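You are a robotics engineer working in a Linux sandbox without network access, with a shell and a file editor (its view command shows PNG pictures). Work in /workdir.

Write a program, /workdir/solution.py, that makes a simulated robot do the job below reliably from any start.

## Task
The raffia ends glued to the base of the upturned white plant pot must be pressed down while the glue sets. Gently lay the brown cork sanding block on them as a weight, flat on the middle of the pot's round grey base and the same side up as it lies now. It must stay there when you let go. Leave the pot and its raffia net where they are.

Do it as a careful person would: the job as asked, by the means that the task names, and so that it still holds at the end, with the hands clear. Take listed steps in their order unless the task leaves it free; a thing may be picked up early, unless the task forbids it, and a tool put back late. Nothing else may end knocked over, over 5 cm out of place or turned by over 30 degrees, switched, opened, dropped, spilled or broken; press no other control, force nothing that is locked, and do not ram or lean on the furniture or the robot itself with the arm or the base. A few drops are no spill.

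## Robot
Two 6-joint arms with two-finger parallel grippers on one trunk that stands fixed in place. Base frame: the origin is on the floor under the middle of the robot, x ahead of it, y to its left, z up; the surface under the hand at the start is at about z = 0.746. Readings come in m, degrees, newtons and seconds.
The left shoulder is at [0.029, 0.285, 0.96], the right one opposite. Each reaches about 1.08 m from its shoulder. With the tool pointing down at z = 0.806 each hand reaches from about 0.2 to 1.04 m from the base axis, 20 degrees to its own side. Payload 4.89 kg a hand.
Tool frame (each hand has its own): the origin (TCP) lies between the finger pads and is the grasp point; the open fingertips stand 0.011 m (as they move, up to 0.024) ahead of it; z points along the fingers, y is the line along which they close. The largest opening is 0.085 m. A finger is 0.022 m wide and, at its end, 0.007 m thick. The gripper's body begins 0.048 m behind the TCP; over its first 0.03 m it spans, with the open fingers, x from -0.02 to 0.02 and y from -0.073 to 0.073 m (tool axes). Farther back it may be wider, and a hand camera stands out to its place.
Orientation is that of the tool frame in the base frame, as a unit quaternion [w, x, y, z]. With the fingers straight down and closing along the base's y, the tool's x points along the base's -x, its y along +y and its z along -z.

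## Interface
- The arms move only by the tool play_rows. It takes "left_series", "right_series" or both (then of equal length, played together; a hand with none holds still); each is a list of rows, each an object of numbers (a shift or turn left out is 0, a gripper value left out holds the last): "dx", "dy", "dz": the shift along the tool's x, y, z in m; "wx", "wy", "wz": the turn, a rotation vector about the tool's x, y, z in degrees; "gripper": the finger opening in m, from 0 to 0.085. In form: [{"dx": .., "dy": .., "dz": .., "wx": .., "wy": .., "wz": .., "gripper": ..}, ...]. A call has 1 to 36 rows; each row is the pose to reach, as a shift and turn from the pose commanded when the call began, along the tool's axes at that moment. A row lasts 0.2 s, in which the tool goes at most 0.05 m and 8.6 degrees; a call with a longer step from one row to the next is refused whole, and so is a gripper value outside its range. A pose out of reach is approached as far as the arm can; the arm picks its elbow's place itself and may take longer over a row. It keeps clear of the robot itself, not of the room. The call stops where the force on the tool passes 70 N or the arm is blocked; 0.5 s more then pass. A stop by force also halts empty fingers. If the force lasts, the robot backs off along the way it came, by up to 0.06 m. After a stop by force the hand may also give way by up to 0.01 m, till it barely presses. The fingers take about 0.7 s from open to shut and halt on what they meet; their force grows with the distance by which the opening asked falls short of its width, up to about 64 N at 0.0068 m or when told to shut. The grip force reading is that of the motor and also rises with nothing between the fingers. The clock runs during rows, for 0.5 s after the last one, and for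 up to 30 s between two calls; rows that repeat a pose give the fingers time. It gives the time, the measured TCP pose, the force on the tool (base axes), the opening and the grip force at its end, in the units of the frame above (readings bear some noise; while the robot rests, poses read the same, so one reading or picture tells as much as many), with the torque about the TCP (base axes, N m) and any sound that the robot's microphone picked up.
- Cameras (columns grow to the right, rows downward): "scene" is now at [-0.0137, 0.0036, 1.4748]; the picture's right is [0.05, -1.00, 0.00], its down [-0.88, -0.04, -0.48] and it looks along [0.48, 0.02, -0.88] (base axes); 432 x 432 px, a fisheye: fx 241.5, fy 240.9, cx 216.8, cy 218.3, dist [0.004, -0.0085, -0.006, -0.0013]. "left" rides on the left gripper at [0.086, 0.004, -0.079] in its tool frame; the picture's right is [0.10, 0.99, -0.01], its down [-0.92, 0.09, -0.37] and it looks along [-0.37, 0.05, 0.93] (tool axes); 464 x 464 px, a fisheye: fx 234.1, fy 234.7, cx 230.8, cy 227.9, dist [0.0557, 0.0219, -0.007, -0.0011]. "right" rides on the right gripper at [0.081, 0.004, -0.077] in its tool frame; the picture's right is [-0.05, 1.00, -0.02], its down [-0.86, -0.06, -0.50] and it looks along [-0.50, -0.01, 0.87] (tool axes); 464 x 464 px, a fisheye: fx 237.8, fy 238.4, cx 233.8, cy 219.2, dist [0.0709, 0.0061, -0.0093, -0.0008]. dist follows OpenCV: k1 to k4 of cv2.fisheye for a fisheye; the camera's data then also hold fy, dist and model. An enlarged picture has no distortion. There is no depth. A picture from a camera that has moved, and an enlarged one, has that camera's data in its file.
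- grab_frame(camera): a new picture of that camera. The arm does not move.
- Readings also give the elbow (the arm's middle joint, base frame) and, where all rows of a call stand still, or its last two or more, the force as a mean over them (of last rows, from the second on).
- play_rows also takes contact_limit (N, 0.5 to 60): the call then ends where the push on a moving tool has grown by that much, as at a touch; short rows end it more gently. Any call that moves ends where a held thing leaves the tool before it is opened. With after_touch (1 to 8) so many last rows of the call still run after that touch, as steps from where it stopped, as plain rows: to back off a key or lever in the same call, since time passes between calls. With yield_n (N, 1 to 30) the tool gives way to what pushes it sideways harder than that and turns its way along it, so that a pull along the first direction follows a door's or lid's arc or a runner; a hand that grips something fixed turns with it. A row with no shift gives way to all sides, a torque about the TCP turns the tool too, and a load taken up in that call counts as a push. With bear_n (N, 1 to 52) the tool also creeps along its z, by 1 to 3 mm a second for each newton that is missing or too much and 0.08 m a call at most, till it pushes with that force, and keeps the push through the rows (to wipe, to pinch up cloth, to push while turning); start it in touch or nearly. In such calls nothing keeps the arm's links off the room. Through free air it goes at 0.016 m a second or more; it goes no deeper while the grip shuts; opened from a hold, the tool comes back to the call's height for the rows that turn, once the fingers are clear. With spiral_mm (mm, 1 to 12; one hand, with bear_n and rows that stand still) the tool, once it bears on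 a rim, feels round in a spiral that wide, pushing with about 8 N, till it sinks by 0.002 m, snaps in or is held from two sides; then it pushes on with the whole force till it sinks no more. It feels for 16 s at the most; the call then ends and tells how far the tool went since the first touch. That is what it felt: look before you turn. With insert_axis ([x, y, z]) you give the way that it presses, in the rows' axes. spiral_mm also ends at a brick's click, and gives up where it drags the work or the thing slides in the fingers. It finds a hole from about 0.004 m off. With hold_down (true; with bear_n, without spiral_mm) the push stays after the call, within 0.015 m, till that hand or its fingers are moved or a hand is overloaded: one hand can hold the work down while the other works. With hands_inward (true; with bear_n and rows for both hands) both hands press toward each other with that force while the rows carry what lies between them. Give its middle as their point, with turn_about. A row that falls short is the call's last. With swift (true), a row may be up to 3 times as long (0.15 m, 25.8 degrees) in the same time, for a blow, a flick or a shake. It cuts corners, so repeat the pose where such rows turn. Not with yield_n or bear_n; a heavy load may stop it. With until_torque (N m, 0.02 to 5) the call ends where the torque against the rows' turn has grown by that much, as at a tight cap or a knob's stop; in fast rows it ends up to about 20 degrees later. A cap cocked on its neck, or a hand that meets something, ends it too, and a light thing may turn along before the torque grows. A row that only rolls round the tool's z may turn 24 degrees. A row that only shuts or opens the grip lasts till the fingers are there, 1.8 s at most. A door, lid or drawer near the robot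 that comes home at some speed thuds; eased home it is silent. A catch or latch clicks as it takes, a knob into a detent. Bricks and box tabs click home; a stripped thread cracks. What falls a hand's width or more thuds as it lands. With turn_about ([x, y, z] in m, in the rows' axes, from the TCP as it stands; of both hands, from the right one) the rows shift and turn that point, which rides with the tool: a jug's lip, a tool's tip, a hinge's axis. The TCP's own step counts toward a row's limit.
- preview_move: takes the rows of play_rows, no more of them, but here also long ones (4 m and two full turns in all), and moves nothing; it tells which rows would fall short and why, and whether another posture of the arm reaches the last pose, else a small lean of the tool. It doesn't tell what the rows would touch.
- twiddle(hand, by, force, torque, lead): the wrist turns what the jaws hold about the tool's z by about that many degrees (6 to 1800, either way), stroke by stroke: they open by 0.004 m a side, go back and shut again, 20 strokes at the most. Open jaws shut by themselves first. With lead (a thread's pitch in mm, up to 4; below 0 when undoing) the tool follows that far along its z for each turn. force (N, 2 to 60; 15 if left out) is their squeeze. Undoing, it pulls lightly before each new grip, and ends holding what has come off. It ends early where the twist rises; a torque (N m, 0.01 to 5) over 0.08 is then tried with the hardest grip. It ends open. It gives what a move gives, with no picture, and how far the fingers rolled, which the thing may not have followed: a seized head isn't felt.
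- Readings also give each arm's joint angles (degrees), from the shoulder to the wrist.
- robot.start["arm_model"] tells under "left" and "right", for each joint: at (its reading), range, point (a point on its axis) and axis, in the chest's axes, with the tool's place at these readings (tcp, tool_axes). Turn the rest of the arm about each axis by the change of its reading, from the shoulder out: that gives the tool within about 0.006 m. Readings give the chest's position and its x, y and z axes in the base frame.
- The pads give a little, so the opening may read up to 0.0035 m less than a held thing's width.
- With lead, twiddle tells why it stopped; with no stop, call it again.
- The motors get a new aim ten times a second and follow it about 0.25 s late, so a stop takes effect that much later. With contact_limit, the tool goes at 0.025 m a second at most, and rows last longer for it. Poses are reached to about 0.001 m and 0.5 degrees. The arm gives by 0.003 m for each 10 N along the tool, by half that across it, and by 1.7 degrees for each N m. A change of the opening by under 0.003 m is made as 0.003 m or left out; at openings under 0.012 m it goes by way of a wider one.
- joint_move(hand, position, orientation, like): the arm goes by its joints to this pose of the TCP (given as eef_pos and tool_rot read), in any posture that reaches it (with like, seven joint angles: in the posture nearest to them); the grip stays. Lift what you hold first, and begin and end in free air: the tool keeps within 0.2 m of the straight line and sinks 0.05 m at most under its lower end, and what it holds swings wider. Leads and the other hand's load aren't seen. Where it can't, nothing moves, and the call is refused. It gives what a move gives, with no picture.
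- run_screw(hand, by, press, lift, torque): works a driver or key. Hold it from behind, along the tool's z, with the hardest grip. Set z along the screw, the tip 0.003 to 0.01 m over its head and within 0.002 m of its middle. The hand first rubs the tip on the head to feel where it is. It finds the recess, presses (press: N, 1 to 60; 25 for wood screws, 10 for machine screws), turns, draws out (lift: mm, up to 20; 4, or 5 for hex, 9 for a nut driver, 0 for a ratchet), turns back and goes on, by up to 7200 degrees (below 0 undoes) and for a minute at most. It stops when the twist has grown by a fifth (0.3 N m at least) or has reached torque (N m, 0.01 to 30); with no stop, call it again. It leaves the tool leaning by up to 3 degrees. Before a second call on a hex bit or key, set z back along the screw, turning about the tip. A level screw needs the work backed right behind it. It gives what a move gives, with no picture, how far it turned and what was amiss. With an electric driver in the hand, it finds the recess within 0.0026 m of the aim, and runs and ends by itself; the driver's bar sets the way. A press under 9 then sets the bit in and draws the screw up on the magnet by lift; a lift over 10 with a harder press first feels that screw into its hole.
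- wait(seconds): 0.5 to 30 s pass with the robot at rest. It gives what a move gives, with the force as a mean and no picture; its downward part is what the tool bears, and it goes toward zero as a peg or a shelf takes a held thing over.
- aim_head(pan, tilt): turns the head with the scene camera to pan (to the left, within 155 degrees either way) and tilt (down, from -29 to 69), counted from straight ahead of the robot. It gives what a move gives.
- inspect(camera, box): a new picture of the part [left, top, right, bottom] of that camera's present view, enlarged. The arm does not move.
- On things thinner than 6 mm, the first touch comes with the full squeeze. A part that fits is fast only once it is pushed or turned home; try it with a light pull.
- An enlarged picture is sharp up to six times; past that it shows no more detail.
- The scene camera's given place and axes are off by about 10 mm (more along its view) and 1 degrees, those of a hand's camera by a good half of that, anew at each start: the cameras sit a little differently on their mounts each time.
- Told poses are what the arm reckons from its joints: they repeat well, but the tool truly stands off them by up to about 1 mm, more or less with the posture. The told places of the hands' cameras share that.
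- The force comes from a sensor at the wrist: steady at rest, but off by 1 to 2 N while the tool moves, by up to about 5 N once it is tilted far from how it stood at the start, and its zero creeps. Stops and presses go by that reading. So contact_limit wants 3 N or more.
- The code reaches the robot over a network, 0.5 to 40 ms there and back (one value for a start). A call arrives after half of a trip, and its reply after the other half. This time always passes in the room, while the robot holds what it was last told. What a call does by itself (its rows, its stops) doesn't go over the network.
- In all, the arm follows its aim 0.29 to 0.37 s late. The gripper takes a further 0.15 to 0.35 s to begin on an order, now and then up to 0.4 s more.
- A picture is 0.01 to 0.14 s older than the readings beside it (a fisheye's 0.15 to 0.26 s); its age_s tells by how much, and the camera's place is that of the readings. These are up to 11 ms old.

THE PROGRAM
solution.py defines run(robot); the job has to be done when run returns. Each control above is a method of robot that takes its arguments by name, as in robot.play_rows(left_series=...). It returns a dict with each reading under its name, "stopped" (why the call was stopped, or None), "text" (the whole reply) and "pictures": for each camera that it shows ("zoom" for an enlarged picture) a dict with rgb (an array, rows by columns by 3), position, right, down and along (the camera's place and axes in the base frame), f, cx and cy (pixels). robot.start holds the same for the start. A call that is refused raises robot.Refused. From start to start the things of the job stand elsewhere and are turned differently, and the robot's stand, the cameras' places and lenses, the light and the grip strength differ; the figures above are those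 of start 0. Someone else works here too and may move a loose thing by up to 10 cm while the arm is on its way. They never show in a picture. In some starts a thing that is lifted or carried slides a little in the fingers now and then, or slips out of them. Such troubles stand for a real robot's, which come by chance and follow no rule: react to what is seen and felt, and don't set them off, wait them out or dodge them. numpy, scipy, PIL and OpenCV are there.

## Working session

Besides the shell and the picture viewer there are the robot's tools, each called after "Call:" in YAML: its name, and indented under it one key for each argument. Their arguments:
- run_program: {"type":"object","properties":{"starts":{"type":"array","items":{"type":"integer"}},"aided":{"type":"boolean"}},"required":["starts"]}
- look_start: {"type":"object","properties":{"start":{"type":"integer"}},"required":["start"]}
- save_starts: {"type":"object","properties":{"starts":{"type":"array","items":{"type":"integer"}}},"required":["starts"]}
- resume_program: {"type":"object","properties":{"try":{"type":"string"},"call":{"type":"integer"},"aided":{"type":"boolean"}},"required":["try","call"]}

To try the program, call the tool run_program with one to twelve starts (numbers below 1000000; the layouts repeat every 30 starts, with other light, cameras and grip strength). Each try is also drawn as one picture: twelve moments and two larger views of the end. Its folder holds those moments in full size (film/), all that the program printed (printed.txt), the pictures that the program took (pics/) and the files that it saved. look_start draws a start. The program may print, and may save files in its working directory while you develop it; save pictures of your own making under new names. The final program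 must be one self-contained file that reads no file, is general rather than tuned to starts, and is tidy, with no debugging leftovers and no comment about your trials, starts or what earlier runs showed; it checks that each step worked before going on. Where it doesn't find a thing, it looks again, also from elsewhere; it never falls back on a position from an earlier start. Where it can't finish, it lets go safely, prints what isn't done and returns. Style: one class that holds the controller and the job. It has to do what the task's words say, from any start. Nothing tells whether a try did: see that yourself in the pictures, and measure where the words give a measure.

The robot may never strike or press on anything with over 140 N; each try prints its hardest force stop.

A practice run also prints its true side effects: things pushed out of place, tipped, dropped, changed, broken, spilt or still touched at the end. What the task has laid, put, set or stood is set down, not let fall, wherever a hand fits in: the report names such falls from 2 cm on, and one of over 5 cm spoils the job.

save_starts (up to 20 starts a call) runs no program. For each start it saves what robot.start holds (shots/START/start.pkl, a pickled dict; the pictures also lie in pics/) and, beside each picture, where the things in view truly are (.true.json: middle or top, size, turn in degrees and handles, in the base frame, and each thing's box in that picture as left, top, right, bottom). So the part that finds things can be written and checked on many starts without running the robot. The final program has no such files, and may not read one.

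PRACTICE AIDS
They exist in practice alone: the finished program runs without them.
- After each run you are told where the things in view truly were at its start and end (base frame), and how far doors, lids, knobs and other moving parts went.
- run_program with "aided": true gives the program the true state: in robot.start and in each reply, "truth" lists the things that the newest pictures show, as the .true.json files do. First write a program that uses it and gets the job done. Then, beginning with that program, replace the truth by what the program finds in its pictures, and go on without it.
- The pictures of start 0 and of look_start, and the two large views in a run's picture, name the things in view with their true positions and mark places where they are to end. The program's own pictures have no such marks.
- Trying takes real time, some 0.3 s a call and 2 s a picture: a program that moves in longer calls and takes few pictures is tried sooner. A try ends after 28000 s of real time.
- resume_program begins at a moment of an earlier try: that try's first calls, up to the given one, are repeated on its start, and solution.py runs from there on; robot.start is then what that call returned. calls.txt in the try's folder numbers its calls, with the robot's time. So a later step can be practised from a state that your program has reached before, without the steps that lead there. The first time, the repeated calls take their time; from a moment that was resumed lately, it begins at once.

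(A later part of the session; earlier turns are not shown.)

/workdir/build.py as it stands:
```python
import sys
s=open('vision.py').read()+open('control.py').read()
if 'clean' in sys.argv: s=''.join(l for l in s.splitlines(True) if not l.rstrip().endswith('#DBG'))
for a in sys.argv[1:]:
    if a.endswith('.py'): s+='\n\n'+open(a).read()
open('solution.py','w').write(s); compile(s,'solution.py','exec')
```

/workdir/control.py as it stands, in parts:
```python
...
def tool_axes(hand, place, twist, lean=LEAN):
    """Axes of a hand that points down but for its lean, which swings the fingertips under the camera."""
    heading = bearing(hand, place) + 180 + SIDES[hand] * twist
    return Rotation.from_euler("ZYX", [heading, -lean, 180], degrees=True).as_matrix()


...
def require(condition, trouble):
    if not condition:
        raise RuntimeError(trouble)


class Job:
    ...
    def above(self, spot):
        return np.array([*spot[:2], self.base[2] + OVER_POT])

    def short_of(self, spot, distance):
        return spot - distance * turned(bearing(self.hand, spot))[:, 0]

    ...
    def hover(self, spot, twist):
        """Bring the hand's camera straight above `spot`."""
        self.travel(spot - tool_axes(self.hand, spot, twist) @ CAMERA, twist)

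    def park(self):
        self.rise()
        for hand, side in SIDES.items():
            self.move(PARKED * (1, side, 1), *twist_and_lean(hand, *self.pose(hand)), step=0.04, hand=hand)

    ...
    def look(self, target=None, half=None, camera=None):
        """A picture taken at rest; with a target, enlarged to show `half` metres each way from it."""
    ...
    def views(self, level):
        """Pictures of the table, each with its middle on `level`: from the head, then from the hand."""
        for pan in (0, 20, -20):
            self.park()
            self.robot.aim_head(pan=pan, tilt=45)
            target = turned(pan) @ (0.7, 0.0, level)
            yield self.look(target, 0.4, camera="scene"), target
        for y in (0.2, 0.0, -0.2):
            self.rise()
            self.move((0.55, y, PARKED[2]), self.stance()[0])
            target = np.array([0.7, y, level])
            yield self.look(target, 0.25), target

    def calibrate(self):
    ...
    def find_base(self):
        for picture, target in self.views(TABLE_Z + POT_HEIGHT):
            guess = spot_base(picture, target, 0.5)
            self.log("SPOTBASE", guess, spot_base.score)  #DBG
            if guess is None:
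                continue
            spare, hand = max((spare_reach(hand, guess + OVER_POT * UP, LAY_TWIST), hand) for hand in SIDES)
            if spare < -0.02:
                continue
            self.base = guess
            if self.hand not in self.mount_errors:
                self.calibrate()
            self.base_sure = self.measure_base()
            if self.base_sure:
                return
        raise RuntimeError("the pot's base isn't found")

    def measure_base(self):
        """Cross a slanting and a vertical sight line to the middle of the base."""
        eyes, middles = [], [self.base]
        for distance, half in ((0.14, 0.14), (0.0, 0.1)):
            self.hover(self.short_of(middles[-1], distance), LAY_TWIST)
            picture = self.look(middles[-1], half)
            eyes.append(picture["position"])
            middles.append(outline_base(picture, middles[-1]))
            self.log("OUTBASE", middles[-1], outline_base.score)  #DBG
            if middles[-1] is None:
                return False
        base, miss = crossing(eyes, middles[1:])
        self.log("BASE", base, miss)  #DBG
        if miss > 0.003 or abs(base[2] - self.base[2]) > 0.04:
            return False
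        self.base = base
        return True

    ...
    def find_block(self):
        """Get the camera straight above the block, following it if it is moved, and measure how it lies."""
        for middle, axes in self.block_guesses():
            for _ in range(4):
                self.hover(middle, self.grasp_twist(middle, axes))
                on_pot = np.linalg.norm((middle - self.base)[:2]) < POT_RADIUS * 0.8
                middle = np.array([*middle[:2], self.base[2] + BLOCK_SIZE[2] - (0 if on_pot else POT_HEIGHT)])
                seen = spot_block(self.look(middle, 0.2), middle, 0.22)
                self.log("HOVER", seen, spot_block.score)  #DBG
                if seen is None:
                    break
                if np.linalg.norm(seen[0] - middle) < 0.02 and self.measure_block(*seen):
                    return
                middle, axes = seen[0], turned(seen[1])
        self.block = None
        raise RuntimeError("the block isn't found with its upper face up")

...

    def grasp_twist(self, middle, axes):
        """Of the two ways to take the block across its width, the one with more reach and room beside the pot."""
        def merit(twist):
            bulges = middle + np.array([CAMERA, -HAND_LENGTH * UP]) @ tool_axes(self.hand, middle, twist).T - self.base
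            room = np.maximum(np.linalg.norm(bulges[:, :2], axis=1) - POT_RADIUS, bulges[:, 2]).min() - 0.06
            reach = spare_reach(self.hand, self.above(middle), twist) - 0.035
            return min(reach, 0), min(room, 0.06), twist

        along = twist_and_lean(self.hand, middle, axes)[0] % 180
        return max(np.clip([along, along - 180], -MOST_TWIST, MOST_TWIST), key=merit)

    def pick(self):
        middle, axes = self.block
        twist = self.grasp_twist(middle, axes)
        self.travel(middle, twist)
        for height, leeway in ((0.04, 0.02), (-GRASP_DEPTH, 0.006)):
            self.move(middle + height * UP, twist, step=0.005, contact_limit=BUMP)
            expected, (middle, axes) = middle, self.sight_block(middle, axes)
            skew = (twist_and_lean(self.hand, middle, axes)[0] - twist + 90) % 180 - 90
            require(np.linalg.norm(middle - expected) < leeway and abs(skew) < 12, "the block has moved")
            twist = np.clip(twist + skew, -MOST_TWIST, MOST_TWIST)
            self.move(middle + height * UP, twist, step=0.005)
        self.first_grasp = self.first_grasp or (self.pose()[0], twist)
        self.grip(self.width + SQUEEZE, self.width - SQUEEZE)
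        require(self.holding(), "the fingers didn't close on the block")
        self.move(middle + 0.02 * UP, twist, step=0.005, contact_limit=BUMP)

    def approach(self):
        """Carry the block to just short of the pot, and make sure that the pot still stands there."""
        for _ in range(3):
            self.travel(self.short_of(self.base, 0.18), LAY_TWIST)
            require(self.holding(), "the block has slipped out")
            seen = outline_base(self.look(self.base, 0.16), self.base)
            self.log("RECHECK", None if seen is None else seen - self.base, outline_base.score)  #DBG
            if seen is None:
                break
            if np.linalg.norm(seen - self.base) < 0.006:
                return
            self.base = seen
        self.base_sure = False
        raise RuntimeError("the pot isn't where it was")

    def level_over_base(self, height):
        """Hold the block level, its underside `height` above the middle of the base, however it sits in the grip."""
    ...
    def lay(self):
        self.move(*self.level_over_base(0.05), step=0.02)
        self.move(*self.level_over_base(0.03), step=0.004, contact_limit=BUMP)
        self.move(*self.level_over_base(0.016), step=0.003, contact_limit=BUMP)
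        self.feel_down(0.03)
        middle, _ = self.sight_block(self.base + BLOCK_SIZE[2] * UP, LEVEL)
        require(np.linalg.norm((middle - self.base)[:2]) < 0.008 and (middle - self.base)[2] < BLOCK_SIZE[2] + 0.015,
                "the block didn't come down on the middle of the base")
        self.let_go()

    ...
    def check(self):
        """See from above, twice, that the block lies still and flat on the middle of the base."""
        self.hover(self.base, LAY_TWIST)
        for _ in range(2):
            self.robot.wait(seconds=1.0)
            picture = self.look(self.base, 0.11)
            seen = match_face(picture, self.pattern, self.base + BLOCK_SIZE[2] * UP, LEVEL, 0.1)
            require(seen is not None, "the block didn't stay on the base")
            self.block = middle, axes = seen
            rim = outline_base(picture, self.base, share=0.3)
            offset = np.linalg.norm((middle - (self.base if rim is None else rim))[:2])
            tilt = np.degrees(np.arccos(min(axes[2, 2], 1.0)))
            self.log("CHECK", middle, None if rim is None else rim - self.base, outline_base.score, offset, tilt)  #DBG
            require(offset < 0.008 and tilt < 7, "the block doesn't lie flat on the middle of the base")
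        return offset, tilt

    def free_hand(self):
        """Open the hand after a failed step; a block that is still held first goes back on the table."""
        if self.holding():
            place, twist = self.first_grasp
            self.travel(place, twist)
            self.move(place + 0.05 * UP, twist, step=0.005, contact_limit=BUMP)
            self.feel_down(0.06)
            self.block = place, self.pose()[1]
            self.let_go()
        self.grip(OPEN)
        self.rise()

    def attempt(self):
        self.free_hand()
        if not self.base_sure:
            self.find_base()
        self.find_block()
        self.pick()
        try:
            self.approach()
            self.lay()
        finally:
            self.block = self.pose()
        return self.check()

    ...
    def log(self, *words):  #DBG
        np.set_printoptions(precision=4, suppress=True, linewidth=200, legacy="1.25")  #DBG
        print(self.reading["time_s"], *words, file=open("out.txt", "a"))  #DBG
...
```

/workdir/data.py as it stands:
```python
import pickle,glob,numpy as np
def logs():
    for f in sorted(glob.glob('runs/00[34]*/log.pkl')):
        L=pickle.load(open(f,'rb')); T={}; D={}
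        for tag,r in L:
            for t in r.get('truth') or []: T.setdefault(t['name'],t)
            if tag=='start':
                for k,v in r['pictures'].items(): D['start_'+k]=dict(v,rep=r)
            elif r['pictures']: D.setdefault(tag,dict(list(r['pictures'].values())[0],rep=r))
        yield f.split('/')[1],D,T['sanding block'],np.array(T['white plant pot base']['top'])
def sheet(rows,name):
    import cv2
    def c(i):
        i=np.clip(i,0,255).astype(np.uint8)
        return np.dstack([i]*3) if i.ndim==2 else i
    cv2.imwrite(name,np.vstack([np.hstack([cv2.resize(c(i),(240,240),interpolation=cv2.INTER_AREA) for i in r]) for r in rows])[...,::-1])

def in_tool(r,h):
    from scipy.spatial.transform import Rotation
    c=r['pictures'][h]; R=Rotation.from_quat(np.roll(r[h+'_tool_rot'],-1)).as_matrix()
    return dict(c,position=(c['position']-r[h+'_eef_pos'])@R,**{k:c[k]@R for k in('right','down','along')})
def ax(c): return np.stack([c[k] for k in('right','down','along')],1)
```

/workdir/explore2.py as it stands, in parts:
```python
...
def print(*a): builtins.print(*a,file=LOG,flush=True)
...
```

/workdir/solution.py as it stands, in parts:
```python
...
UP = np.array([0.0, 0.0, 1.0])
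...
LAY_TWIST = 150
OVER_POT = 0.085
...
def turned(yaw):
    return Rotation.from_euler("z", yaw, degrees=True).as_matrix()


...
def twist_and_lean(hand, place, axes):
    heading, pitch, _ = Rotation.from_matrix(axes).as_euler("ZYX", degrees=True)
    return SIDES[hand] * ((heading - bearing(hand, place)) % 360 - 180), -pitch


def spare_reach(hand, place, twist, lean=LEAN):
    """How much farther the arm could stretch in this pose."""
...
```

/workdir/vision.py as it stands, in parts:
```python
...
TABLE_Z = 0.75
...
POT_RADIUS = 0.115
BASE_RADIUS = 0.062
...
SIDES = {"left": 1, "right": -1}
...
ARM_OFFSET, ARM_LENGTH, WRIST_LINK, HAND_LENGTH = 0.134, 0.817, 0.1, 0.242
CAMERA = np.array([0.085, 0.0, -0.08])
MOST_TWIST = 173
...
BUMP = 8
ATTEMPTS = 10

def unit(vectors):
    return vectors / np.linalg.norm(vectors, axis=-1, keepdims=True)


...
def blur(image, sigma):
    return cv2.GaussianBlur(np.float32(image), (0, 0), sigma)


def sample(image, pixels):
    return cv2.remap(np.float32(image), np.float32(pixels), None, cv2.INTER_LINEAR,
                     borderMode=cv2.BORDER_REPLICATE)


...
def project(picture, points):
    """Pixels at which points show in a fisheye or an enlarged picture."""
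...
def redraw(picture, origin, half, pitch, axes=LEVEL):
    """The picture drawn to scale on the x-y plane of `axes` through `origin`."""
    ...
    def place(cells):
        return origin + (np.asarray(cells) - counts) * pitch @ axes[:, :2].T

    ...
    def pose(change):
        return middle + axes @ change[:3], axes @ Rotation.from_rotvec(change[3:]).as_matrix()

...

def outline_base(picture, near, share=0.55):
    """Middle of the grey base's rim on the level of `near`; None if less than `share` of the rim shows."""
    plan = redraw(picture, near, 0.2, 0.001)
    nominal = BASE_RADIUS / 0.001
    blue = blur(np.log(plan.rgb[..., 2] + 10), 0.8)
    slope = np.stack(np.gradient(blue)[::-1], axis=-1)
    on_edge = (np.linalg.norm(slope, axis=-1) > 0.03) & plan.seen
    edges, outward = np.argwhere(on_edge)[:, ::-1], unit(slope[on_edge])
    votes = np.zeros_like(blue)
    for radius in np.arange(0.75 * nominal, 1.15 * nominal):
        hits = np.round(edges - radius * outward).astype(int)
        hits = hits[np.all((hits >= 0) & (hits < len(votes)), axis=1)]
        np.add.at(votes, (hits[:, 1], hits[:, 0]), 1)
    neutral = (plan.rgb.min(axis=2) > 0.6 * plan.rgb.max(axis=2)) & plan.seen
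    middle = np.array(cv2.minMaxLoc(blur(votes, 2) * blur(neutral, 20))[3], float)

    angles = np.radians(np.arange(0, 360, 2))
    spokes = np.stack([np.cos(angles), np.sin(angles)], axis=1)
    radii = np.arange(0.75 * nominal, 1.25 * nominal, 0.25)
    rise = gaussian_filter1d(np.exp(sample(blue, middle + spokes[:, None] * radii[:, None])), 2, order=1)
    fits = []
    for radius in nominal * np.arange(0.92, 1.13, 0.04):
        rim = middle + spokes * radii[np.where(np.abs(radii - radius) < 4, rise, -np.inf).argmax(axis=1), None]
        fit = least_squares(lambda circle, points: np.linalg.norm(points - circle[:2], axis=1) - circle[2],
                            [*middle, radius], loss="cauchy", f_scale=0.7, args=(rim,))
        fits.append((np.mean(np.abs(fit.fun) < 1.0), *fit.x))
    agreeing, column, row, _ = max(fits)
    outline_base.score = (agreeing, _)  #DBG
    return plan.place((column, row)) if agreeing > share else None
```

```bash
cd /workdir && python - <<'EOF'
s=open('vision.py').read()
i=s.index("def outline_base")
s=s[:i]+'''def outline_base(picture, near):
    """Middle of the bare grey base, sought round `near` and on its level, or None."""
    plan = redraw(picture, near, 0.2, 0.001)
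    slope = np.stack(np.gradient(blur(np.log(plan.rgb[..., 2] + 10), 0.8))[::-1], axis=-1)
    on_edge = (np.linalg.norm(slope, axis=-1) > 0.03) & plan.seen
    edges, outward = np.argwhere(on_edge)[:, ::-1], unit(slope[on_edge])
    votes = np.zeros(on_edge.shape)
    for radius in BASE_RADIUS / 0.001 * np.linspace(0.75, 1.15, 25):
        hits = np.round(edges - radius * outward).astype(int)
        hits = hits[np.all((hits >= 0) & (hits < len(votes)), axis=1)]
        np.add.at(votes, (hits[:, 1], hits[:, 0]), 1)
    neutral = (plan.rgb.min(axis=2) > 0.6 * plan.rgb.max(axis=2)) & plan.seen
    return fit_rim(picture, plan.place(cv2.minMaxLoc(blur(votes, 2) * blur(neutral, 20))[3]), share=0.6)


def fit_rim(picture, near, share):
    """Middle of the base's rim, a few millimetres from `near`; None if less than `share` of it shows there."""
    angles = np.radians(np.arange(0, 360, 2))
    spokes = np.stack([np.cos(angles), np.sin(angles), np.zeros_like(angles)], axis=1)
    radii = np.arange(0.75 * BASE_RADIUS, 1.25 * BASE_RADIUS, 0.00025)
    blue = sample(blur(picture["rgb"][..., 2], 1.2), project(picture, near + spokes[:, None] * radii[:, None]))
    rise = gaussian_filter1d(blue, 2, order=1)
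    fits = []
    for radius in BASE_RADIUS * np.linspace(0.92, 1.12, 6):
        rim = spokes[:, :2] * radii[np.where(np.abs(radii - radius) < 0.004, rise, -np.inf).argmax(axis=1), None]
        fit = least_squares(lambda circle, points: np.linalg.norm(points - circle[:2], axis=1) - circle[2],
                            [0, 0, radius], loss="cauchy", f_scale=0.0007, args=(rim,))
        fits.append((np.mean(np.abs(fit.fun) < 0.001), *fit.x))
    agreeing, x, y, _ = max(fits)
    outline_base.score = (agreeing, _)  #DBG
    return near + (x, y, 0) if agreeing > share else None
'''
open('vision.py','w').write(s)
s=open('control.py').read()
s=s.replace("rim = outline_base(picture, self.base, share=0.3)","rim = fit_rim(picture, self.base, share=0.45)")
open('control.py','w').write(s)
EOF
cat >> data.py <<'EOF'
def pics(run):
    f=open(f'{run}/pics.pkl','rb')
    while True:
        try: fn,cam,p,rd,me,base,block=pickle.load(f)
        except EOFError: return
        if cam in me:
            from scipy.spatial.transform import Rotation
            p=dict(p,position=p['position']+Rotation.from_quat(np.roll(rd[cam+'_tool_rot'],-1)).as_matrix()@me[cam])
        yield fn,p,rd,base,block
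EOF
cat > t6.py <<'EOF'
from vision import *; from data import *
np.set_printoptions(precision=1,suppress=True,linewidth=200)
rows=[]
for run in sorted(glob.glob('runs/008*')):
    seen={}; row=[]
    for fn,p,rd,base,block in pics(run):
        seen[fn]=seen.get(fn,0)+1
        if fn=='check' and seen[fn] in(1,5):
            o=[]
            for d in (0,.003,.006,.012,.03):
                r=fit_rim(p,base+[d*.7,d*.7,0],0); o+=[(r-base)[:2]*1000,round(outline_base.score[0],2)]
            print(run,*o)
        if fn in('approach','measure_base') and seen[fn]<3:
            r=outline_base(p,base); print('   ',fn,(r-base)*1000,np.array(outline_base.score)*[100,1000])
        if seen[fn]==1 and fn in('views','measure_base','find_block','measure_block','approach','check'): row.append(p['rgb'])
    rows.append(row)
sheet(rows,'m.png')
EOF
python t6.py
```

```text
    measure_base [33.5 10.   0. ] [72.8 61.2]
    measure_base [34.6  8.7  0. ] [96.7 61.2]
    approach [-0.   0.2  0. ] [82.8 61.4]
runs/008_start0 [-0.1 -0.5] 0.65 [-0.  -0.5] 0.66 [1.6 2.3] 0.58 [5.3 7.1] 0.35 [19.2 21.1] 0.33
    approach [0.4 0.3 0. ] [80.6 61.2]
runs/008_start0 [ 0.2 -0.4] 0.66 [ 0.5 -0.1] 0.67 [1.6 2.5] 0.59 [5.6 5.5] 0.38 [19.4 21.2] 0.38
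    measure_base [11.3 17.6  0. ] [76.1 61.3]
    measure_base [10.9 17.4  0. ] [96.1 61.3]
    approach [-0.2 -0.   0. ] [77.8 61. ]
runs/008_start1 [ 0.  -0.2] 0.63 [ 0.2 -0.3] 0.62 [2.1 1.9] 0.61 [8.8 9.9] 0.39 [23.7 20.2] 0.31
    approach [-0.4  0.   0. ] [77.2 61. ]
runs/008_start1 [-0.  -0.1] 0.64 [ 0.2 -0.1] 0.63 [2.2 2.3] 0.59 [8.4 9.7] 0.39 [21.8 23. ] 0.3
    measure_base [-16.6   2.6   0. ] [83.3 62.4]
    measure_base [-19.9   3.1   0. ] [95.6 63.7]
    approach [-0.7  0.4  0. ] [78.9 60.3]
runs/008_start2 [ 0.3 -0.7] 0.67 [ 0.6 -0.1] 0.65 [3.  2.1] 0.51 [5.9 5.9] 0.39 [22.1 19.4] 0.32
    approach [-0.5  0.4  0. ] [75.  60.3]
runs/008_start2 [0. 0.] 0.67 [ 0.6 -0.1] 0.62 [3.  2.3] 0.52 [8.1 9.2] 0.41 [21.9 19.9] 0.3
    measure_base [-45.8   2.7   0. ] [91.1 61.6]
    measure_base [-46.8   1.6   0. ] [97.2 62. ]
    approach [-0.2  1.5  0. ] [77.2 61.4]
runs/008_start6 [-0.2 -0.8] 0.64 [-0.2 -0.7] 0.64 [1.6 2.1] 0.59 [6.1 6. ] 0.41 [19.2 21.8] 0.32
    approach [-0.   1.6  0. ] [76.7 61. ]
runs/008_start6 [ 0.  -0.7] 0.66 [-0.  -0.7] 0.64 [1.7 2.2] 0.59 [ 7.6 11.4] 0.41 [21.7 19.5] 0.33
```

View /workdir/m.png

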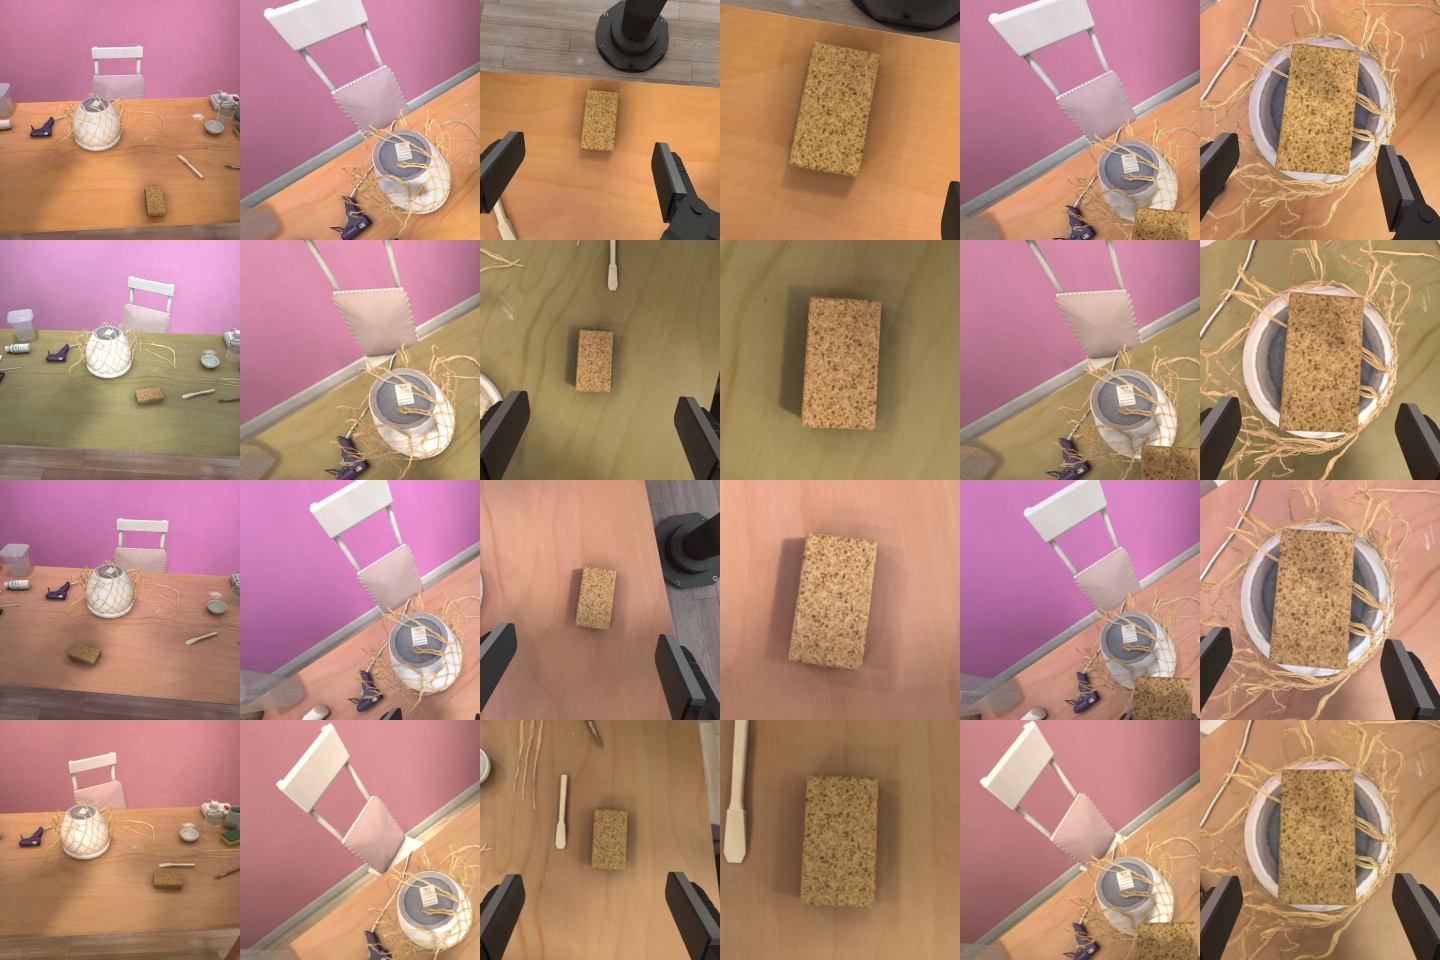

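```bash
cd /workdir && python build.py && cat > t7.py <<'EOF'
from solution import *
import json,glob
L=[]
for s in range(16):
    T={}
    for f in glob.glob(f'shots/{s}/pics/*.true.json'):
        for t in json.load(open(f))['things']: T.setdefault(t['name'],t)
    if 'white plant pot base' in T and 'sanding block' in T: L.append((s,np.array(T['sanding block']['centre']),T['sanding block']['yaw'],np.array(T['white plant pot base']['top'])))
def sp(h,b,yaw,P):
    t=twist_and_lean(h,b,turned(yaw))[0]%180; a=np.array([*b[:2],P[2]+OVER_POT])
    return max(spare_reach(h,a,x) for x in np.clip([t,t-180],-173,173)),spare_reach(h,P+OVER_POT*UP,LAY_TWIST)
for s,b,y,P in L: print(s,b,y,P,np.round(sp('left',b,y,P),3),np.round(sp('right',b,y,P),3))
rng=np.random.default_rng(0)
for d in(0,.1):
    c=[0,0,0]
    for i in range(2000):
        b=np.array([rng.uniform(.44,.78),rng.uniform(-.22,.22),.77]); P=np.array([rng.uniform(.83,.96),rng.uniform(-.02,.22),.92]); a=rng.uniform(0,7)
        b[:2]+=rng.uniform(.3,1)*d*np.array([np.cos(a),np.sin(a)]); y=rng.uniform(0,180)
        c[0 if min(sp('left',b,y,P))>.003 else 1 if min(sp('right',b,y,P))>.003 else 2]+=1
    print(d,np.array(c)/20)
EOF
python t7.py
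```

```text
0 [ 0.509 -0.119  0.761] -178.0 [0.884 0.115 0.917] [0.248 0.12 ] [0.426 0.018]
1 [ 0.718 -0.102  0.761] -78.0 [0.95  0.077 0.917] [0.137 0.046] [ 0.165 -0.018]
2 [0.597 0.141 0.771] 69.0 [0.924 0.057 0.926] [0.254 0.06 ] [0.214 0.012]
3 [0.518 0.184 0.775] 25.0 [0.893 0.127 0.931] [0.409 0.111] [0.224 0.001]
4 [0.579 0.2   0.77 ] 5.0 [0.875 0.111 0.926] [0.405 0.124] [0.155 0.025]
5 [0.641 0.055 0.768] -22.0 [0.883 0.09  0.924] [0.309 0.11 ] [0.182 0.03 ]
6 [ 0.65  -0.176  0.764] 88.0 [0.9   0.172 0.92 ] [0.126 0.122] [ 0.271 -0.027]
7 [ 0.635 -0.09   0.769] -21.0 [0.84  0.2   0.925] [0.223 0.184] [0.283 0.003]
8 [0.633 0.097 0.771] -101.0 [0.928 0.037 0.927] [0.237 0.049] [0.202 0.017]
9 [0.514 0.066 0.76 ] 168.0 [0.865 0.034 0.916] [0.402 0.107] [0.269 0.076]
11 [0.576 0.051 0.773] -116.0 [0.859 0.075 0.929] [0.235 0.124] [0.287 0.057]
12 [ 0.756 -0.021  0.764] 104.0 [0.889 0.215 0.92 ] [0.145 0.143] [ 0.103 -0.043]
13 [ 0.441 -0.132  0.77 ] -8.0 [ 0.885 -0.009  0.926] [0.281 0.067] [0.456 0.075]
14 [ 0.528 -0.098  0.765] 40.0 [0.89  0.067 0.921] [0.174 0.096] [0.419 0.037]
15 [0.481 0.039 0.765] 68.0 [0.877 0.033 0.921] [0.321 0.094] [0.361 0.065]
0 [99.15  0.75  0.1 ]
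0.1 [98.2   1.15  0.65]
```

```bash
cd /workdir && python - <<'EOF'
s=open('control.py').read()
def rep(a,b):
    global s
    assert s.count(a)==1,(s.count(a),a); s=s.replace(a,b)
rep('''        for distance, half in ((0.14, 0.14), (0.0, 0.1)):
            self.hover(self.short_of(middles[-1], distance), LAY_TWIST)
            picture = self.look(middles[-1], half)
''','''        for distance in (0.13, 0.0):
            self.hover(self.short_of(middles[-1], distance), LAY_TWIST)
            picture = self.look()
''')
rep("outline_base(self.look(self.base, 0.16), self.base)","outline_base(self.look(), self.base)")
rep('''            spare, hand = max((spare_reach(hand, guess + OVER_POT * UP, LAY_TWIST), hand) for hand in SIDES)
            if spare < -0.02:
                continue
            self.base = guess
''','''            self.base = guess
            self.choose_hand()
''')
rep('''            target = turned(pan) @ (0.7, 0.0, level)
            yield self.look(target, 0.4, camera="scene"), target
''','''            target = turned(pan) @ (0.68, 0.0, TABLE_Z)
            yield self.look(target, 0.4, camera="scene"), np.array([*target[:2], level])
''')
rep('''            target = np.array([0.7, y, level])
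            yield self.look(target, 0.25), target
''','''            yield self.look(), np.array([0.65, y, level])
''')
rep('''            for _ in range(4):
                self.hover(middle, self.grasp_twist(middle, axes))
''','''            for _ in range(4):
                self.block = middle, axes
                self.hover(middle, self.grasp_twist(self.hand))
''')
rep('''    def grasp_twist(self, middle, axes):
        """Of the two ways to take the block across its width, the one with more reach and room beside the pot."""
        def merit(twist):
            bulges = middle + np.array([CAMERA, -HAND_LENGTH * UP]) @ tool_axes(self.hand, middle, twist).T - self.base
            room = np.maximum(np.linalg.norm(bulges[:, :2], axis=1) - POT_RADIUS, bulges[:, 2]).min() - 0.06
            reach = spare_reach(self.hand, self.above(middle), twist) - 0.035
            return min(reach, 0), min(room, 0.06), twist

        along = twist_and_lean(self.hand, middle, axes)[0] % 180
        return max(np.clip([along, along - 180], -MOST_TWIST, MOST_TWIST), key=merit)
''','''    def grasp_twist(self, hand):
        """Of the two ways to take the block across its width, the one with reach and room beside the pot."""
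        middle, axes = self.block

        def merit(twist):
            bulges = middle + np.array([CAMERA, -HAND_LENGTH * UP]) @ tool_axes(hand, middle, twist).T - self.base
            room = np.maximum(np.linalg.norm(bulges[:, :2], axis=1) - POT_RADIUS, bulges[:, 2]).min()
            return min(spare_reach(hand, self.above(middle), twist), 0.04), min(room, 0.13), twist

        along = twist_and_lean(hand, middle, axes)[0] % 180
        return max(np.clip([along, along - 180], -MOST_TWIST, MOST_TWIST), key=merit)

    def choose_hand(self):
        """Change hands if the present one is short of reach and the other has more."""
        def merit(hand):
            spare = spare_reach(hand, self.above(self.base), LAY_TWIST)
            if self.block is not None:
                spare = min(spare, spare_reach(hand, self.above(self.block[0]), self.grasp_twist(hand)))
            return min(spare, 0.015), hand == self.hand

        hand = max(SIDES, key=merit)
        if hand != self.hand:
            self.park()
            self.hand, self.base_sure = hand, False
''')
rep("        twist = self.grasp_twist(middle, axes)\n","        twist = self.grasp_twist(self.hand)\n")
rep('''        if not self.base_sure:
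            self.find_base()
''','''        if self.base_sure:
            self.choose_hand()
        if not self.base_sure:
            self.find_base()
''')
rep("            self.block = place, self.pose()[1]\n","            self.block = self.pose()\n")
rep("self.level_over_base(0.016)","self.level_over_base(0.012)")
rep('''            offset = np.linalg.norm((middle - (self.base if rim is None else rim))[:2])
''','''            require(rim is not None, "the base's rim doesn't show round the block")
            offset = np.linalg.norm((middle - rim)[:2])
''')
open('control.py','w').write(s)
s=open('vision.py').read()
rep('blur(picture["rgb"][..., 2], 1.2)','blur(picture["rgb"][..., 2], 0.8)')
open('vision.py','w').write(s)
EOF
python t5.py | grep start; python t6.py | grep runs; python build.py; sed -i 's/^ATTEMPTS = 10/ATTEMPTS = 5/' solution.py
```

```text
003_start0 [-34. -11.] [24.7 12.5] [96.7  0.1] [95.   0.1] [97.2  0.1] [95.6  0.1] [ 1.9 -0.   1.2] 0.3
003_start1 [ -8. -17.] [20.3 16.5] [93.9  0.1] [95.   0.1] [92.8  0.1] [85.6  0.1] [ 1.7 -2.8  1. ] 0.5
004_start10 [-22. -19.] [27.3 13.2] [93.9  0.1] [96.7  0.1] [90.6  0.1] [ 0.9 -2.2  1.2] 0.3
004_start12 [ -9. -21.] [23.5  8.3] [92.2  0.1] [97.2  0.1] [93.9  0.1] [91.1  0.1] [ 2.3 -2.7 -2.3] 0.4
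004_start13 [ 17. -11.] [25.  15.9] [96.1  0.1] [96.1  0.1] [96.1  0.1] [82.2  0.1] [-2.9  1.4 -0.8] 0.3
004_start14 [-26.  -1.] [20.4 14.5] [96.1  0.1] [95.6  0.1] [97.8  0.1] [85.6  0.1] [1.8 0.5 3.6] 0.3
004_start2 [20. -3.] [29.  17.2] [96.7  0.1] [97.2  0.1] [96.7  0.1] [93.3  0.1] [ 0.6 -1.1  1.6] 0.2
004_start3 [-7. -3.] [19.8  9.4] [96.1  0.1] [96.1  0.1] [95.6  0.1] [95.6  0.1] [ 1.2 -0.8 -1.8] 0.8
004_start4 [ 7. -3.] [24.  11.5] [96.1  0.1] [96.7  0.1] [97.2  0.1] [97.2  0.1] [ 1.7 -1.4  2.9] 0.4
004_start6 [46.  0.] [24.4 12.4] [94.4  0.1] [95.   0.1] [93.3  0.1] [88.9  0.1] [1.3 2.3 6.5] 0.6
004_start9 [-15.  -2.] [22.6 12.7] [96.7  0.1] [95.6  0.1] [98.9  0.1] [98.3  0.1] [ 2.  -1.3  3.4] 0.8
runs/008_start0 [ 0. -0.] 0.65 [-0.1 -0.5] 0.64 [1.6 2.3] 0.59 [ 8.2 10. ] 0.39 [20.8 20.4] 0.34
runs/008_start0 [ 0.2 -0.4] 0.66 [ 0.2 -0.4] 0.63 [1.7 2.5] 0.56 [5.3 7.5] 0.37 [19.8 21.7] 0.31
runs/008_start1 [ 0.  -0.2] 0.62 [ 0.2 -0.3] 0.62 [2.1 2. ] 0.58 [ 8.9 10.2] 0.37 [19.6 21.6] 0.28
runs/008_start1 [ 0.  -0.2] 0.64 [ 0.3 -0.1] 0.62 [2.3 2.3] 0.56 [8.8 9.9] 0.36 [22.7 21.3] 0.31
runs/008_start2 [ 0.3 -0.6] 0.67 [ 0.3 -0.6] 0.63 [2.9 2.3] 0.48 [5.9 5.9] 0.4 [20.6 22.3] 0.32
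runs/008_start2 [0. 0.] 0.63 [ 0.2 -0.4] 0.61 [3.  2.3] 0.49 [8.  9.1] 0.39 [20.9 21. ] 0.32
runs/008_start6 [-0.1 -0.8] 0.64 [-0.1 -0.7] 0.64 [1.8 2.1] 0.51 [6.2 5.8] 0.41 [20.9 21.7] 0.3
runs/008_start6 [-0.  -0.7] 0.64 [-0.  -0.7] 0.65 [1.8 2.1] 0.58 [ 7.7 11.3] 0.42 [21.8 19.7] 0.33
```

Call:
run_program:
  starts: [3,4,5,7,8,9]

```text
start 3: the program ran to its end; ended at 147 s after 114 calls; force stops 0; side effects: none; picture: runs/009_start3/film.png
truly, at the start (base frame, m): sanding block middle [0.518, 0.184, 0.775], turned 25.0 degrees; white plant pot base top [0.893, 0.127, 0.931], turned -91.0 degrees; raffia tail middle [0.834, 0.058, 0.865]; raffia tail middle [0.831, 0.117, 0.882]; raffia tail middle [0.815, 0.134, 0.877]; raffia tail middle [0.854, 0.065, 0.875]; raffia tail middle [0.817, 0.135, 0.875]; raffia tail middle [0.86, 0.025, 0.851]; raffia tail middle [0.871, 0.107, 0.891]; raffia tail middle [0.812, 0.172, 0.866]; wooden pressing stick middle [0.693, -0.284, 0.765], turned 85.0 degrees; raffia tail middle [0.914, 0.075, 0.886]; raffia tail middle [0.8, 0.213, 0.851]; raffia tail middle [0.842, 0.202, 0.88]; raffia tail middle [0.827, 0.221, 0.86]; raffia tail middle [0.922, 0.025, 0.854]
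truly, at the end (base frame, m): sanding block middle [0.892, 0.127, 0.95], turned 140.0 degrees; white plant pot base top [0.893, 0.127, 0.931], turned -91.0 degrees; art brush middle [0.654, -0.523, 0.765], turned 81.0 degrees
Done: the block lies 1 mm from the base's middle, tilted by 1 degrees.

start 4: the program ran to its end; ended at 167 s after 119 calls; force stops 0; side effects: none; picture: runs/009_start4/film.png
truly, at the start (base frame, m): sanding block middle [0.579, 0.2, 0.77], turned 5.0 degrees; white plant pot base top [0.875, 0.111, 0.926], turned -91.0 degrees; raffia tail middle [0.81, 0.205, 0.855]; raffia tail middle [0.782, 0.197, 0.846]; raffia tail middle [0.825, 0.186, 0.875]; raffia tail middle [0.817, 0.238, 0.819]; raffia tail middle [0.841, 0.218, 0.839]; raffia tail middle [0.894, 0.26, 0.844]; raffia tail middle [0.795, 0.156, 0.862]; glue stick middle [0.812, 0.582, 0.759], turned 16.0 degrees; raffia tail middle [0.884, 0.232, 0.835]; glue stick middle [0.705, 0.655, 0.763], turned -1.0 degrees; glue stick middle [0.723, 0.661, 0.763], turned -1.0 degrees; glue stick middle [0.742, 0.656, 0.763], turned -1.0 degrees; glue stick tray middle [0.733, 0.658, 0.762], turned -91.0 degrees; raffia tail middle [0.897, 0.219, 0.838]
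truly, at the end (base frame, m): sanding block middle [0.876, 0.11, 0.945], turned -42.0 degrees; white plant pot base top [0.875, 0.111, 0.926], turned -91.0 degrees; art brush middle [0.657, -0.514, 0.76], turned 98.0 degrees
Done: the block lies 0 mm from the base's middle, tilted by 1 degrees.

start 5: the program ran to its end; ended at 162 s after 116 calls; force stops 0; side effects: none; picture: runs/009_start5/film.png
truly, at the start (base frame, m): sanding block middle [0.641, 0.055, 0.768], turned -22.0 degrees; white plant pot base top [0.883, 0.09, 0.924], turned -90.0 degrees; raffia tail middle [0.789, 0.175, 0.844]; raffia tail middle [0.802, 0.134, 0.86]; raffia tail middle [0.816, 0.183, 0.853]; raffia tail middle [0.831, 0.165, 0.873]; raffia tail middle [0.806, 0.096, 0.871]; raffia tail middle [0.808, 0.098, 0.868]; raffia tail middle [0.821, 0.079, 0.875]; raffia tail middle [0.823, 0.217, 0.818]
truly, at the end (base frame, m): sanding block middle [0.882, 0.09, 0.943], turned -43.0 degrees; white plant pot base top [0.883, 0.09, 0.924], turned -90.0 degrees; art brush middle [0.656, -0.572, 0.758], turned 131.0 degrees
Done: the block lies 1 mm from the base's middle, tilted by 1 degrees.

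start 7: the program ran to its end; ended at 231 s after 174 calls; force stops 0; side effects: none; picture: runs/009_start7/film.png
truly, at the start (base frame, m): sanding block middle [0.635, -0.09, 0.769], turned -21.0 degrees; white plant pot base top [0.84, 0.2, 0.925], turned -84.0 degrees; wooden pressing stick middle [0.707, -0.266, 0.76], turned 95.0 degrees; raffia tail middle [0.763, 0.198, 0.872]; raffia tail middle [0.755, 0.235, 0.861]; raffia tail middle [0.738, 0.274, 0.845]; raffia tail middle [0.765, 0.2, 0.869]; raffia tail middle [0.781, 0.269, 0.874]; raffia tail middle [0.78, 0.183, 0.876]; raffia tail middle [0.764, 0.286, 0.854]; spare raffia strand middle [0.778, -0.365, 0.755]; art brush middle [0.719, -0.435, 0.759], turned 119.0 degrees; raffia tail middle [0.821, 0.178, 0.885]; spare raffia strand middle [0.8, -0.382, 0.755]; raffia tail middle [0.791, 0.125, 0.859]; raffia tail middle [0.793, 0.303, 0.838]
truly, at the end (base frame, m): sanding block middle [0.84, 0.202, 0.944], turned 144.0 degrees; white plant pot base top [0.84, 0.2, 0.925], turned -84.0 degrees; glue stick middle [0.621, 0.727, 0.761], turned 6.0 degrees; glue stick tray middle [0.631, 0.726, 0.761], turned -84.0 degrees; glue stick middle [0.64, 0.725, 0.761], turned 6.0 degrees
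Setback: stopped in row 14 (left hand): the held thing left the tool; the commanded pose is now the measured one.
Setback: stopped in row 3 (left hand): the held thing left the tool; the commanded pose is now the measured one.
Done: the block lies 1 mm from the base's middle, tilted by 1 degrees.

start 8: the program ran to its end; ended at 145 s after 114 calls; force stops 0; side effects: none; picture: runs/009_start8/film.png
truly, at the start (base frame, m): sanding block middle [0.633, 0.097, 0.771], turned -101.0 degrees; white plant pot base top [0.928, 0.037, 0.927], turned -91.0 degrees; raffia tail middle [0.835, 0.124, 0.847]; wooden pressing stick middle [0.716, -0.36, 0.761], turned 91.0 degrees; raffia tail middle [0.847, 0.083, 0.862]; raffia tail middle [0.869, -0.032, 0.861]; raffia tail middle [0.863, 0.131, 0.856]; raffia tail middle [0.878, 0.113, 0.875]; raffia tail middle [0.865, 0.027, 0.878]; raffia tail middle [0.85, 0.045, 0.873]; raffia tail middle [0.889, -0.024, 0.871]
truly, at the end (base frame, m): sanding block middle [0.928, 0.04, 0.946], turned -46.0 degrees; white plant pot base top [0.928, 0.037, 0.927], turned -91.0 degrees
Done: the block lies 2 mm from the base's middle, tilted by 1 degrees.

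start 9: the program ran to its end; ended at 165 s after 120 calls; force stops 0; side effects: none; picture: runs/009_start9/film.png
truly, at the start (base frame, m): sanding block middle [0.514, 0.066, 0.76], turned 168.0 degrees; white plant pot base top [0.865, 0.034, 0.916], turned -97.0 degrees; raffia tail middle [0.781, 0.129, 0.836]; raffia tail middle [0.822, 0.114, 0.865]; raffia tail middle [0.789, 0.087, 0.851]; raffia tail middle [0.809, 0.134, 0.845]; raffia tail middle [0.788, 0.049, 0.862]; raffia tail middle [0.791, 0.05, 0.86]; raffia tail middle [0.802, 0.03, 0.867]; raffia tail middle [0.819, 0.166, 0.809]; raffia tail middle [0.842, 0.145, 0.829]
truly, at the end (base frame, m): sanding block middle [0.866, 0.034, 0.935], turned 133.0 degrees; white plant pot base top [0.865, 0.034, 0.916], turned -97.0 degrees; art brush middle [0.618, -0.564, 0.75], turned 80.0 degrees
Done: the block lies 1 mm from the base's middle, tilted by 1 degrees.
```

View /workdir/runs/009_start7/film.png

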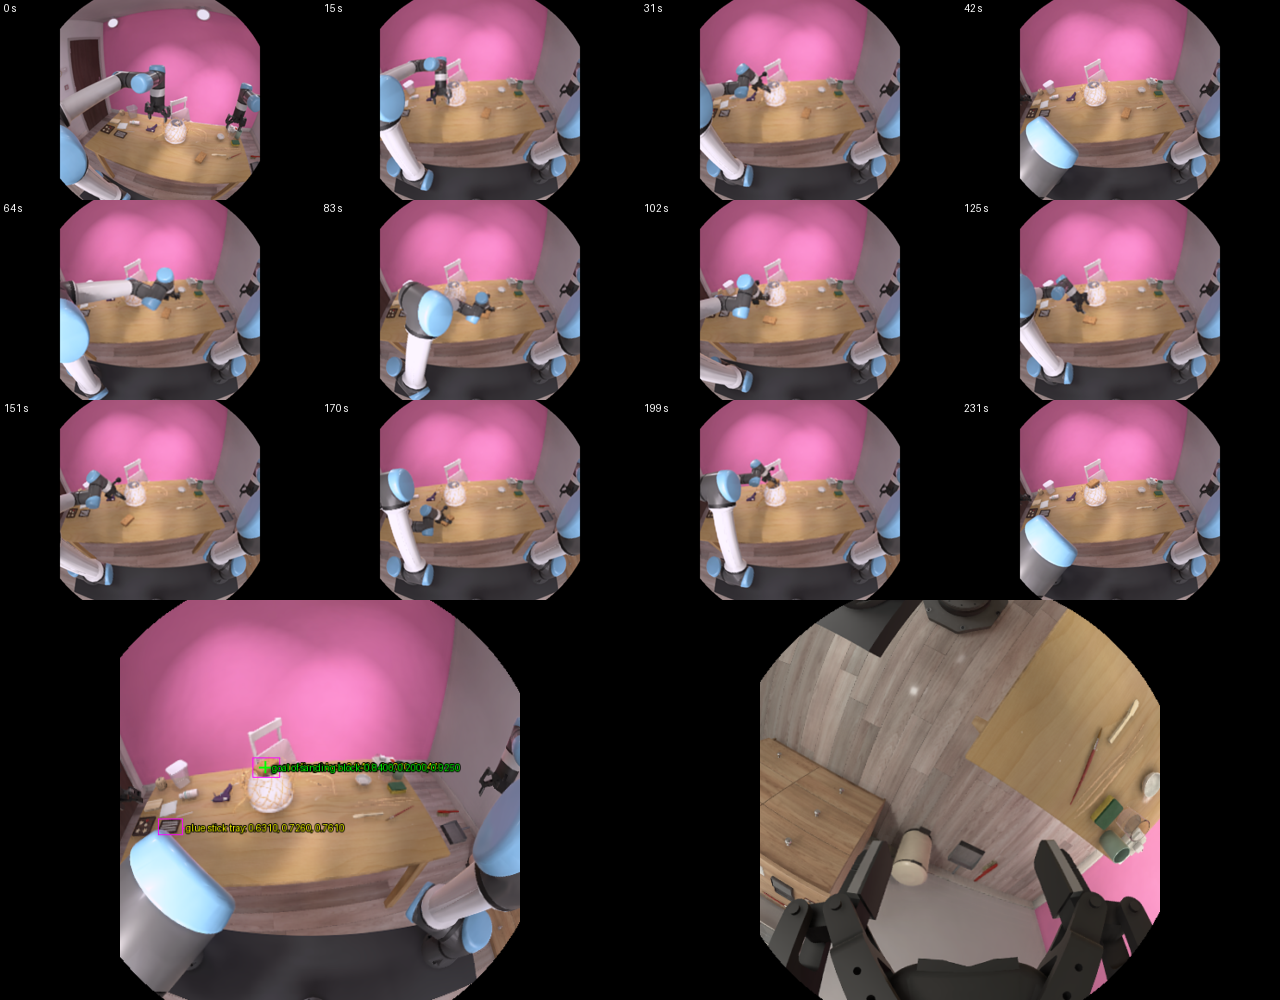

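```bash
cd /workdir; grep -B1 -A6 SETBACK runs/009_start7/out.txt | cut -c1-170; cat > rep.py <<'EOF'
import sys,glob,re
for f in sorted(glob.glob(f'runs/{sys.argv[1]}*/out.txt')):
    L=open(f).read().splitlines(); g=lambda k:[l.split(k,1)[1].strip() for l in L if f' {k} ' in l]
    num=lambda s:[float(x) for x in re.findall(r'-?\d+\.?\d*(?:e-?\d+)?',s)]
    pushes=[num(x)[2] for x in g('push')]
    fz=max(abs(v) for x in g('play') for v in num(x)[4:7])
    print(f.split('/')[1],'mount',[[round(v*1000) for v in num(x)[:-1]]+[round(num(x)[-1],2)] for x in g('MOUNT')],
      'pot',[[round(v,2) for v in num(x)[-2:]] for x in g('SPOTBASE')],'rim',[round(num(x)[-2],2) for x in g('OUTBASE')+g('RECHECK')],
      'blk',[round(num(x)[-1]*1000,1) for x in g('SPOTBLOCK')+g('HOVER')],'out',[round(num(x)[-1],3) for x in g('OUTLINE')],
      'sift',min([int(num(x)[-1]) for x in g('SIGHT')] or [0]),'push',len(pushes),max(pushes or [0]),'F',fz,'chk',[[round(num(x)[-4],2),round(num(x)[-1],1)] for x in g('CHECK')][-1:])
EOF
python rep.py 009
```

```text
99.9 play 14 [0.5432, 0.2337, 1.0081] [0.5, 0.2, 0.1] 0.0513 0.0 [8.8, -3.7, 0.0, 126.9, 152.7, 95.7, -169.1] stopped in row 14 (left hand): the held thing left the tool;
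99.9 SETBACK stopped in row 14 (left hand): the held thing left the tool; the commanded pose is now the measured one
101.3 play 1 [0.5432, 0.2337, 1.0082] [0.8, 0.2, 0.3] 0.0853 0.1 [8.9, -3.6, 0.0, 126.9, 152.6, 95.8, -169.0] None
102.1 play 1 [0.5421, 0.2335, 1.0107] [0.8, 0.5, 0.3] 0.0853 0.2 [9.2, -3.8, 0.0, 126.7, 152.2, 96.4, -169.0] None
105.9 play 16 [0.5418, 0.2331, 1.0102] [-0.3, 0.4, 1.2] 0.0853 0.0 [18.5, 13.5, 0.0, 95.8, 95.9, 117.0, -61.6] None
109.5 play 15 [0.5432, 0.2342, 1.0099] [0.2, 0.2, -1.2] 0.0853 0.0 [4.1, 20.3, 0.0, 83.0, 73.3, 86.0, 6.6] None
110.5 play 2 [0.5767, 0.236, 1.0097] [-0.8, 0.0, -2.1] 0.0853 0.1 [3.7, 24.6, 0.0, 76.9, 71.6, 86.0, 7.4] None
111.5 HOVER (array([0.5612, 0.2157, 0.7849]), 80.0) 0.012262176722288132
--
148.3 play 5 [0.6089, 0.2266, 1.0105] [0.0, 1.2, -0.9] 0.0544 0.1 [-1.5, 3.2, 0.0, 118.5, 146.3, 72.3, 146.0] stopped in row 3 (left hand): the held thing left the tool; 
148.3 SETBACK stopped in row 3 (left hand): the held thing left the tool; the commanded pose is now the measured one
149.3 play 1 [0.6091, 0.2267, 1.0103] [-0.3, 1.0, -1.8] 0.0853 0.0 [-1.5, 3.2, 0.0, 118.6, 146.4, 72.2, 146.0] None
150.3 play 2 [0.5816, 0.2465, 1.0093] [0.3, 0.8, -1.2] 0.0853 0.1 [-4.0, -1.4, 0.0, 123.3, 146.2, 71.8, 145.2] None
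151.3 HOVER (array([0.5609, 0.2386, 0.7849]), 150.0) 0.012322930619120598
152.9 play 3 [0.532, 0.2553, 1.0102] [0.4, 1.0, -0.3] 0.0853 0.1 [-4.3, -9.3, 0.0, 130.7, 147.4, 74.2, 150.9] None
153.9 HOVER (array([0.5589, 0.2386, 0.7849]), 150.0) 0.012246567755937576
155.4 BLOCK [0.5573 0.2384 0.7801] [ 0.0216 -0.0135  0.9997] 0.06236898811467946 371
009_start3 mount [[-1, 8, 0, 0.73]] pot [[0.19, 0.09]] rim [0.78, 0.97, 0.79] blk [14.1, 15.5, 15.4] out [0.087] sift 253 push 11 3.2 F 2.3 chk [[0.66, 0.9]]
009_start4 mount [[-4, 1, 5, 0.75]] pot [[0.23, 0.11]] rim [0.82, 0.96, 0.82] blk [14.1, 13.9] out [0.092] sift 221 push 14 1.0 F 3.5 chk [[0.66, 1.2]]
009_start5 mount [[2, 6, -2, 0.74]] pot [[0.25, 0.08]] rim [0.71, 0.98, 0.76] blk [9.2, 14.1, 14.2] out [0.089] sift 238 push 10 0.0 F 2.8 chk [[0.63, 0.9]]
009_start7 mount [[-2, 4, -3, 0.67]] pot [[0.28, 0.17]] rim [0.76, 0.97, 0.76] blk [10.7, 12.5, 12.7, 12.3, 12.3, 12.3, 12.2] out [0.097] sift 197 push 12 0.4 F 4.1 chk [[0.66, 1.3]]
009_start8 mount [[6, 4, -4, 0.69]] pot [[0.25, 0.17]] rim [0.83, 0.97, 0.78] blk [14.9, 16.0] out [0.117] sift 343 push 13 2.3 F 2.2 chk [[0.66, 1.3]]
009_start9 mount [[-3, -1, 10, 0.69]] pot [[0.22, 0.12]] rim [0.86, 0.98, 0.81] blk [13.2, 14.0] out [0.1] sift 292 push 14 1.0 F 1.9 chk [[0.65, 0.9]]
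```

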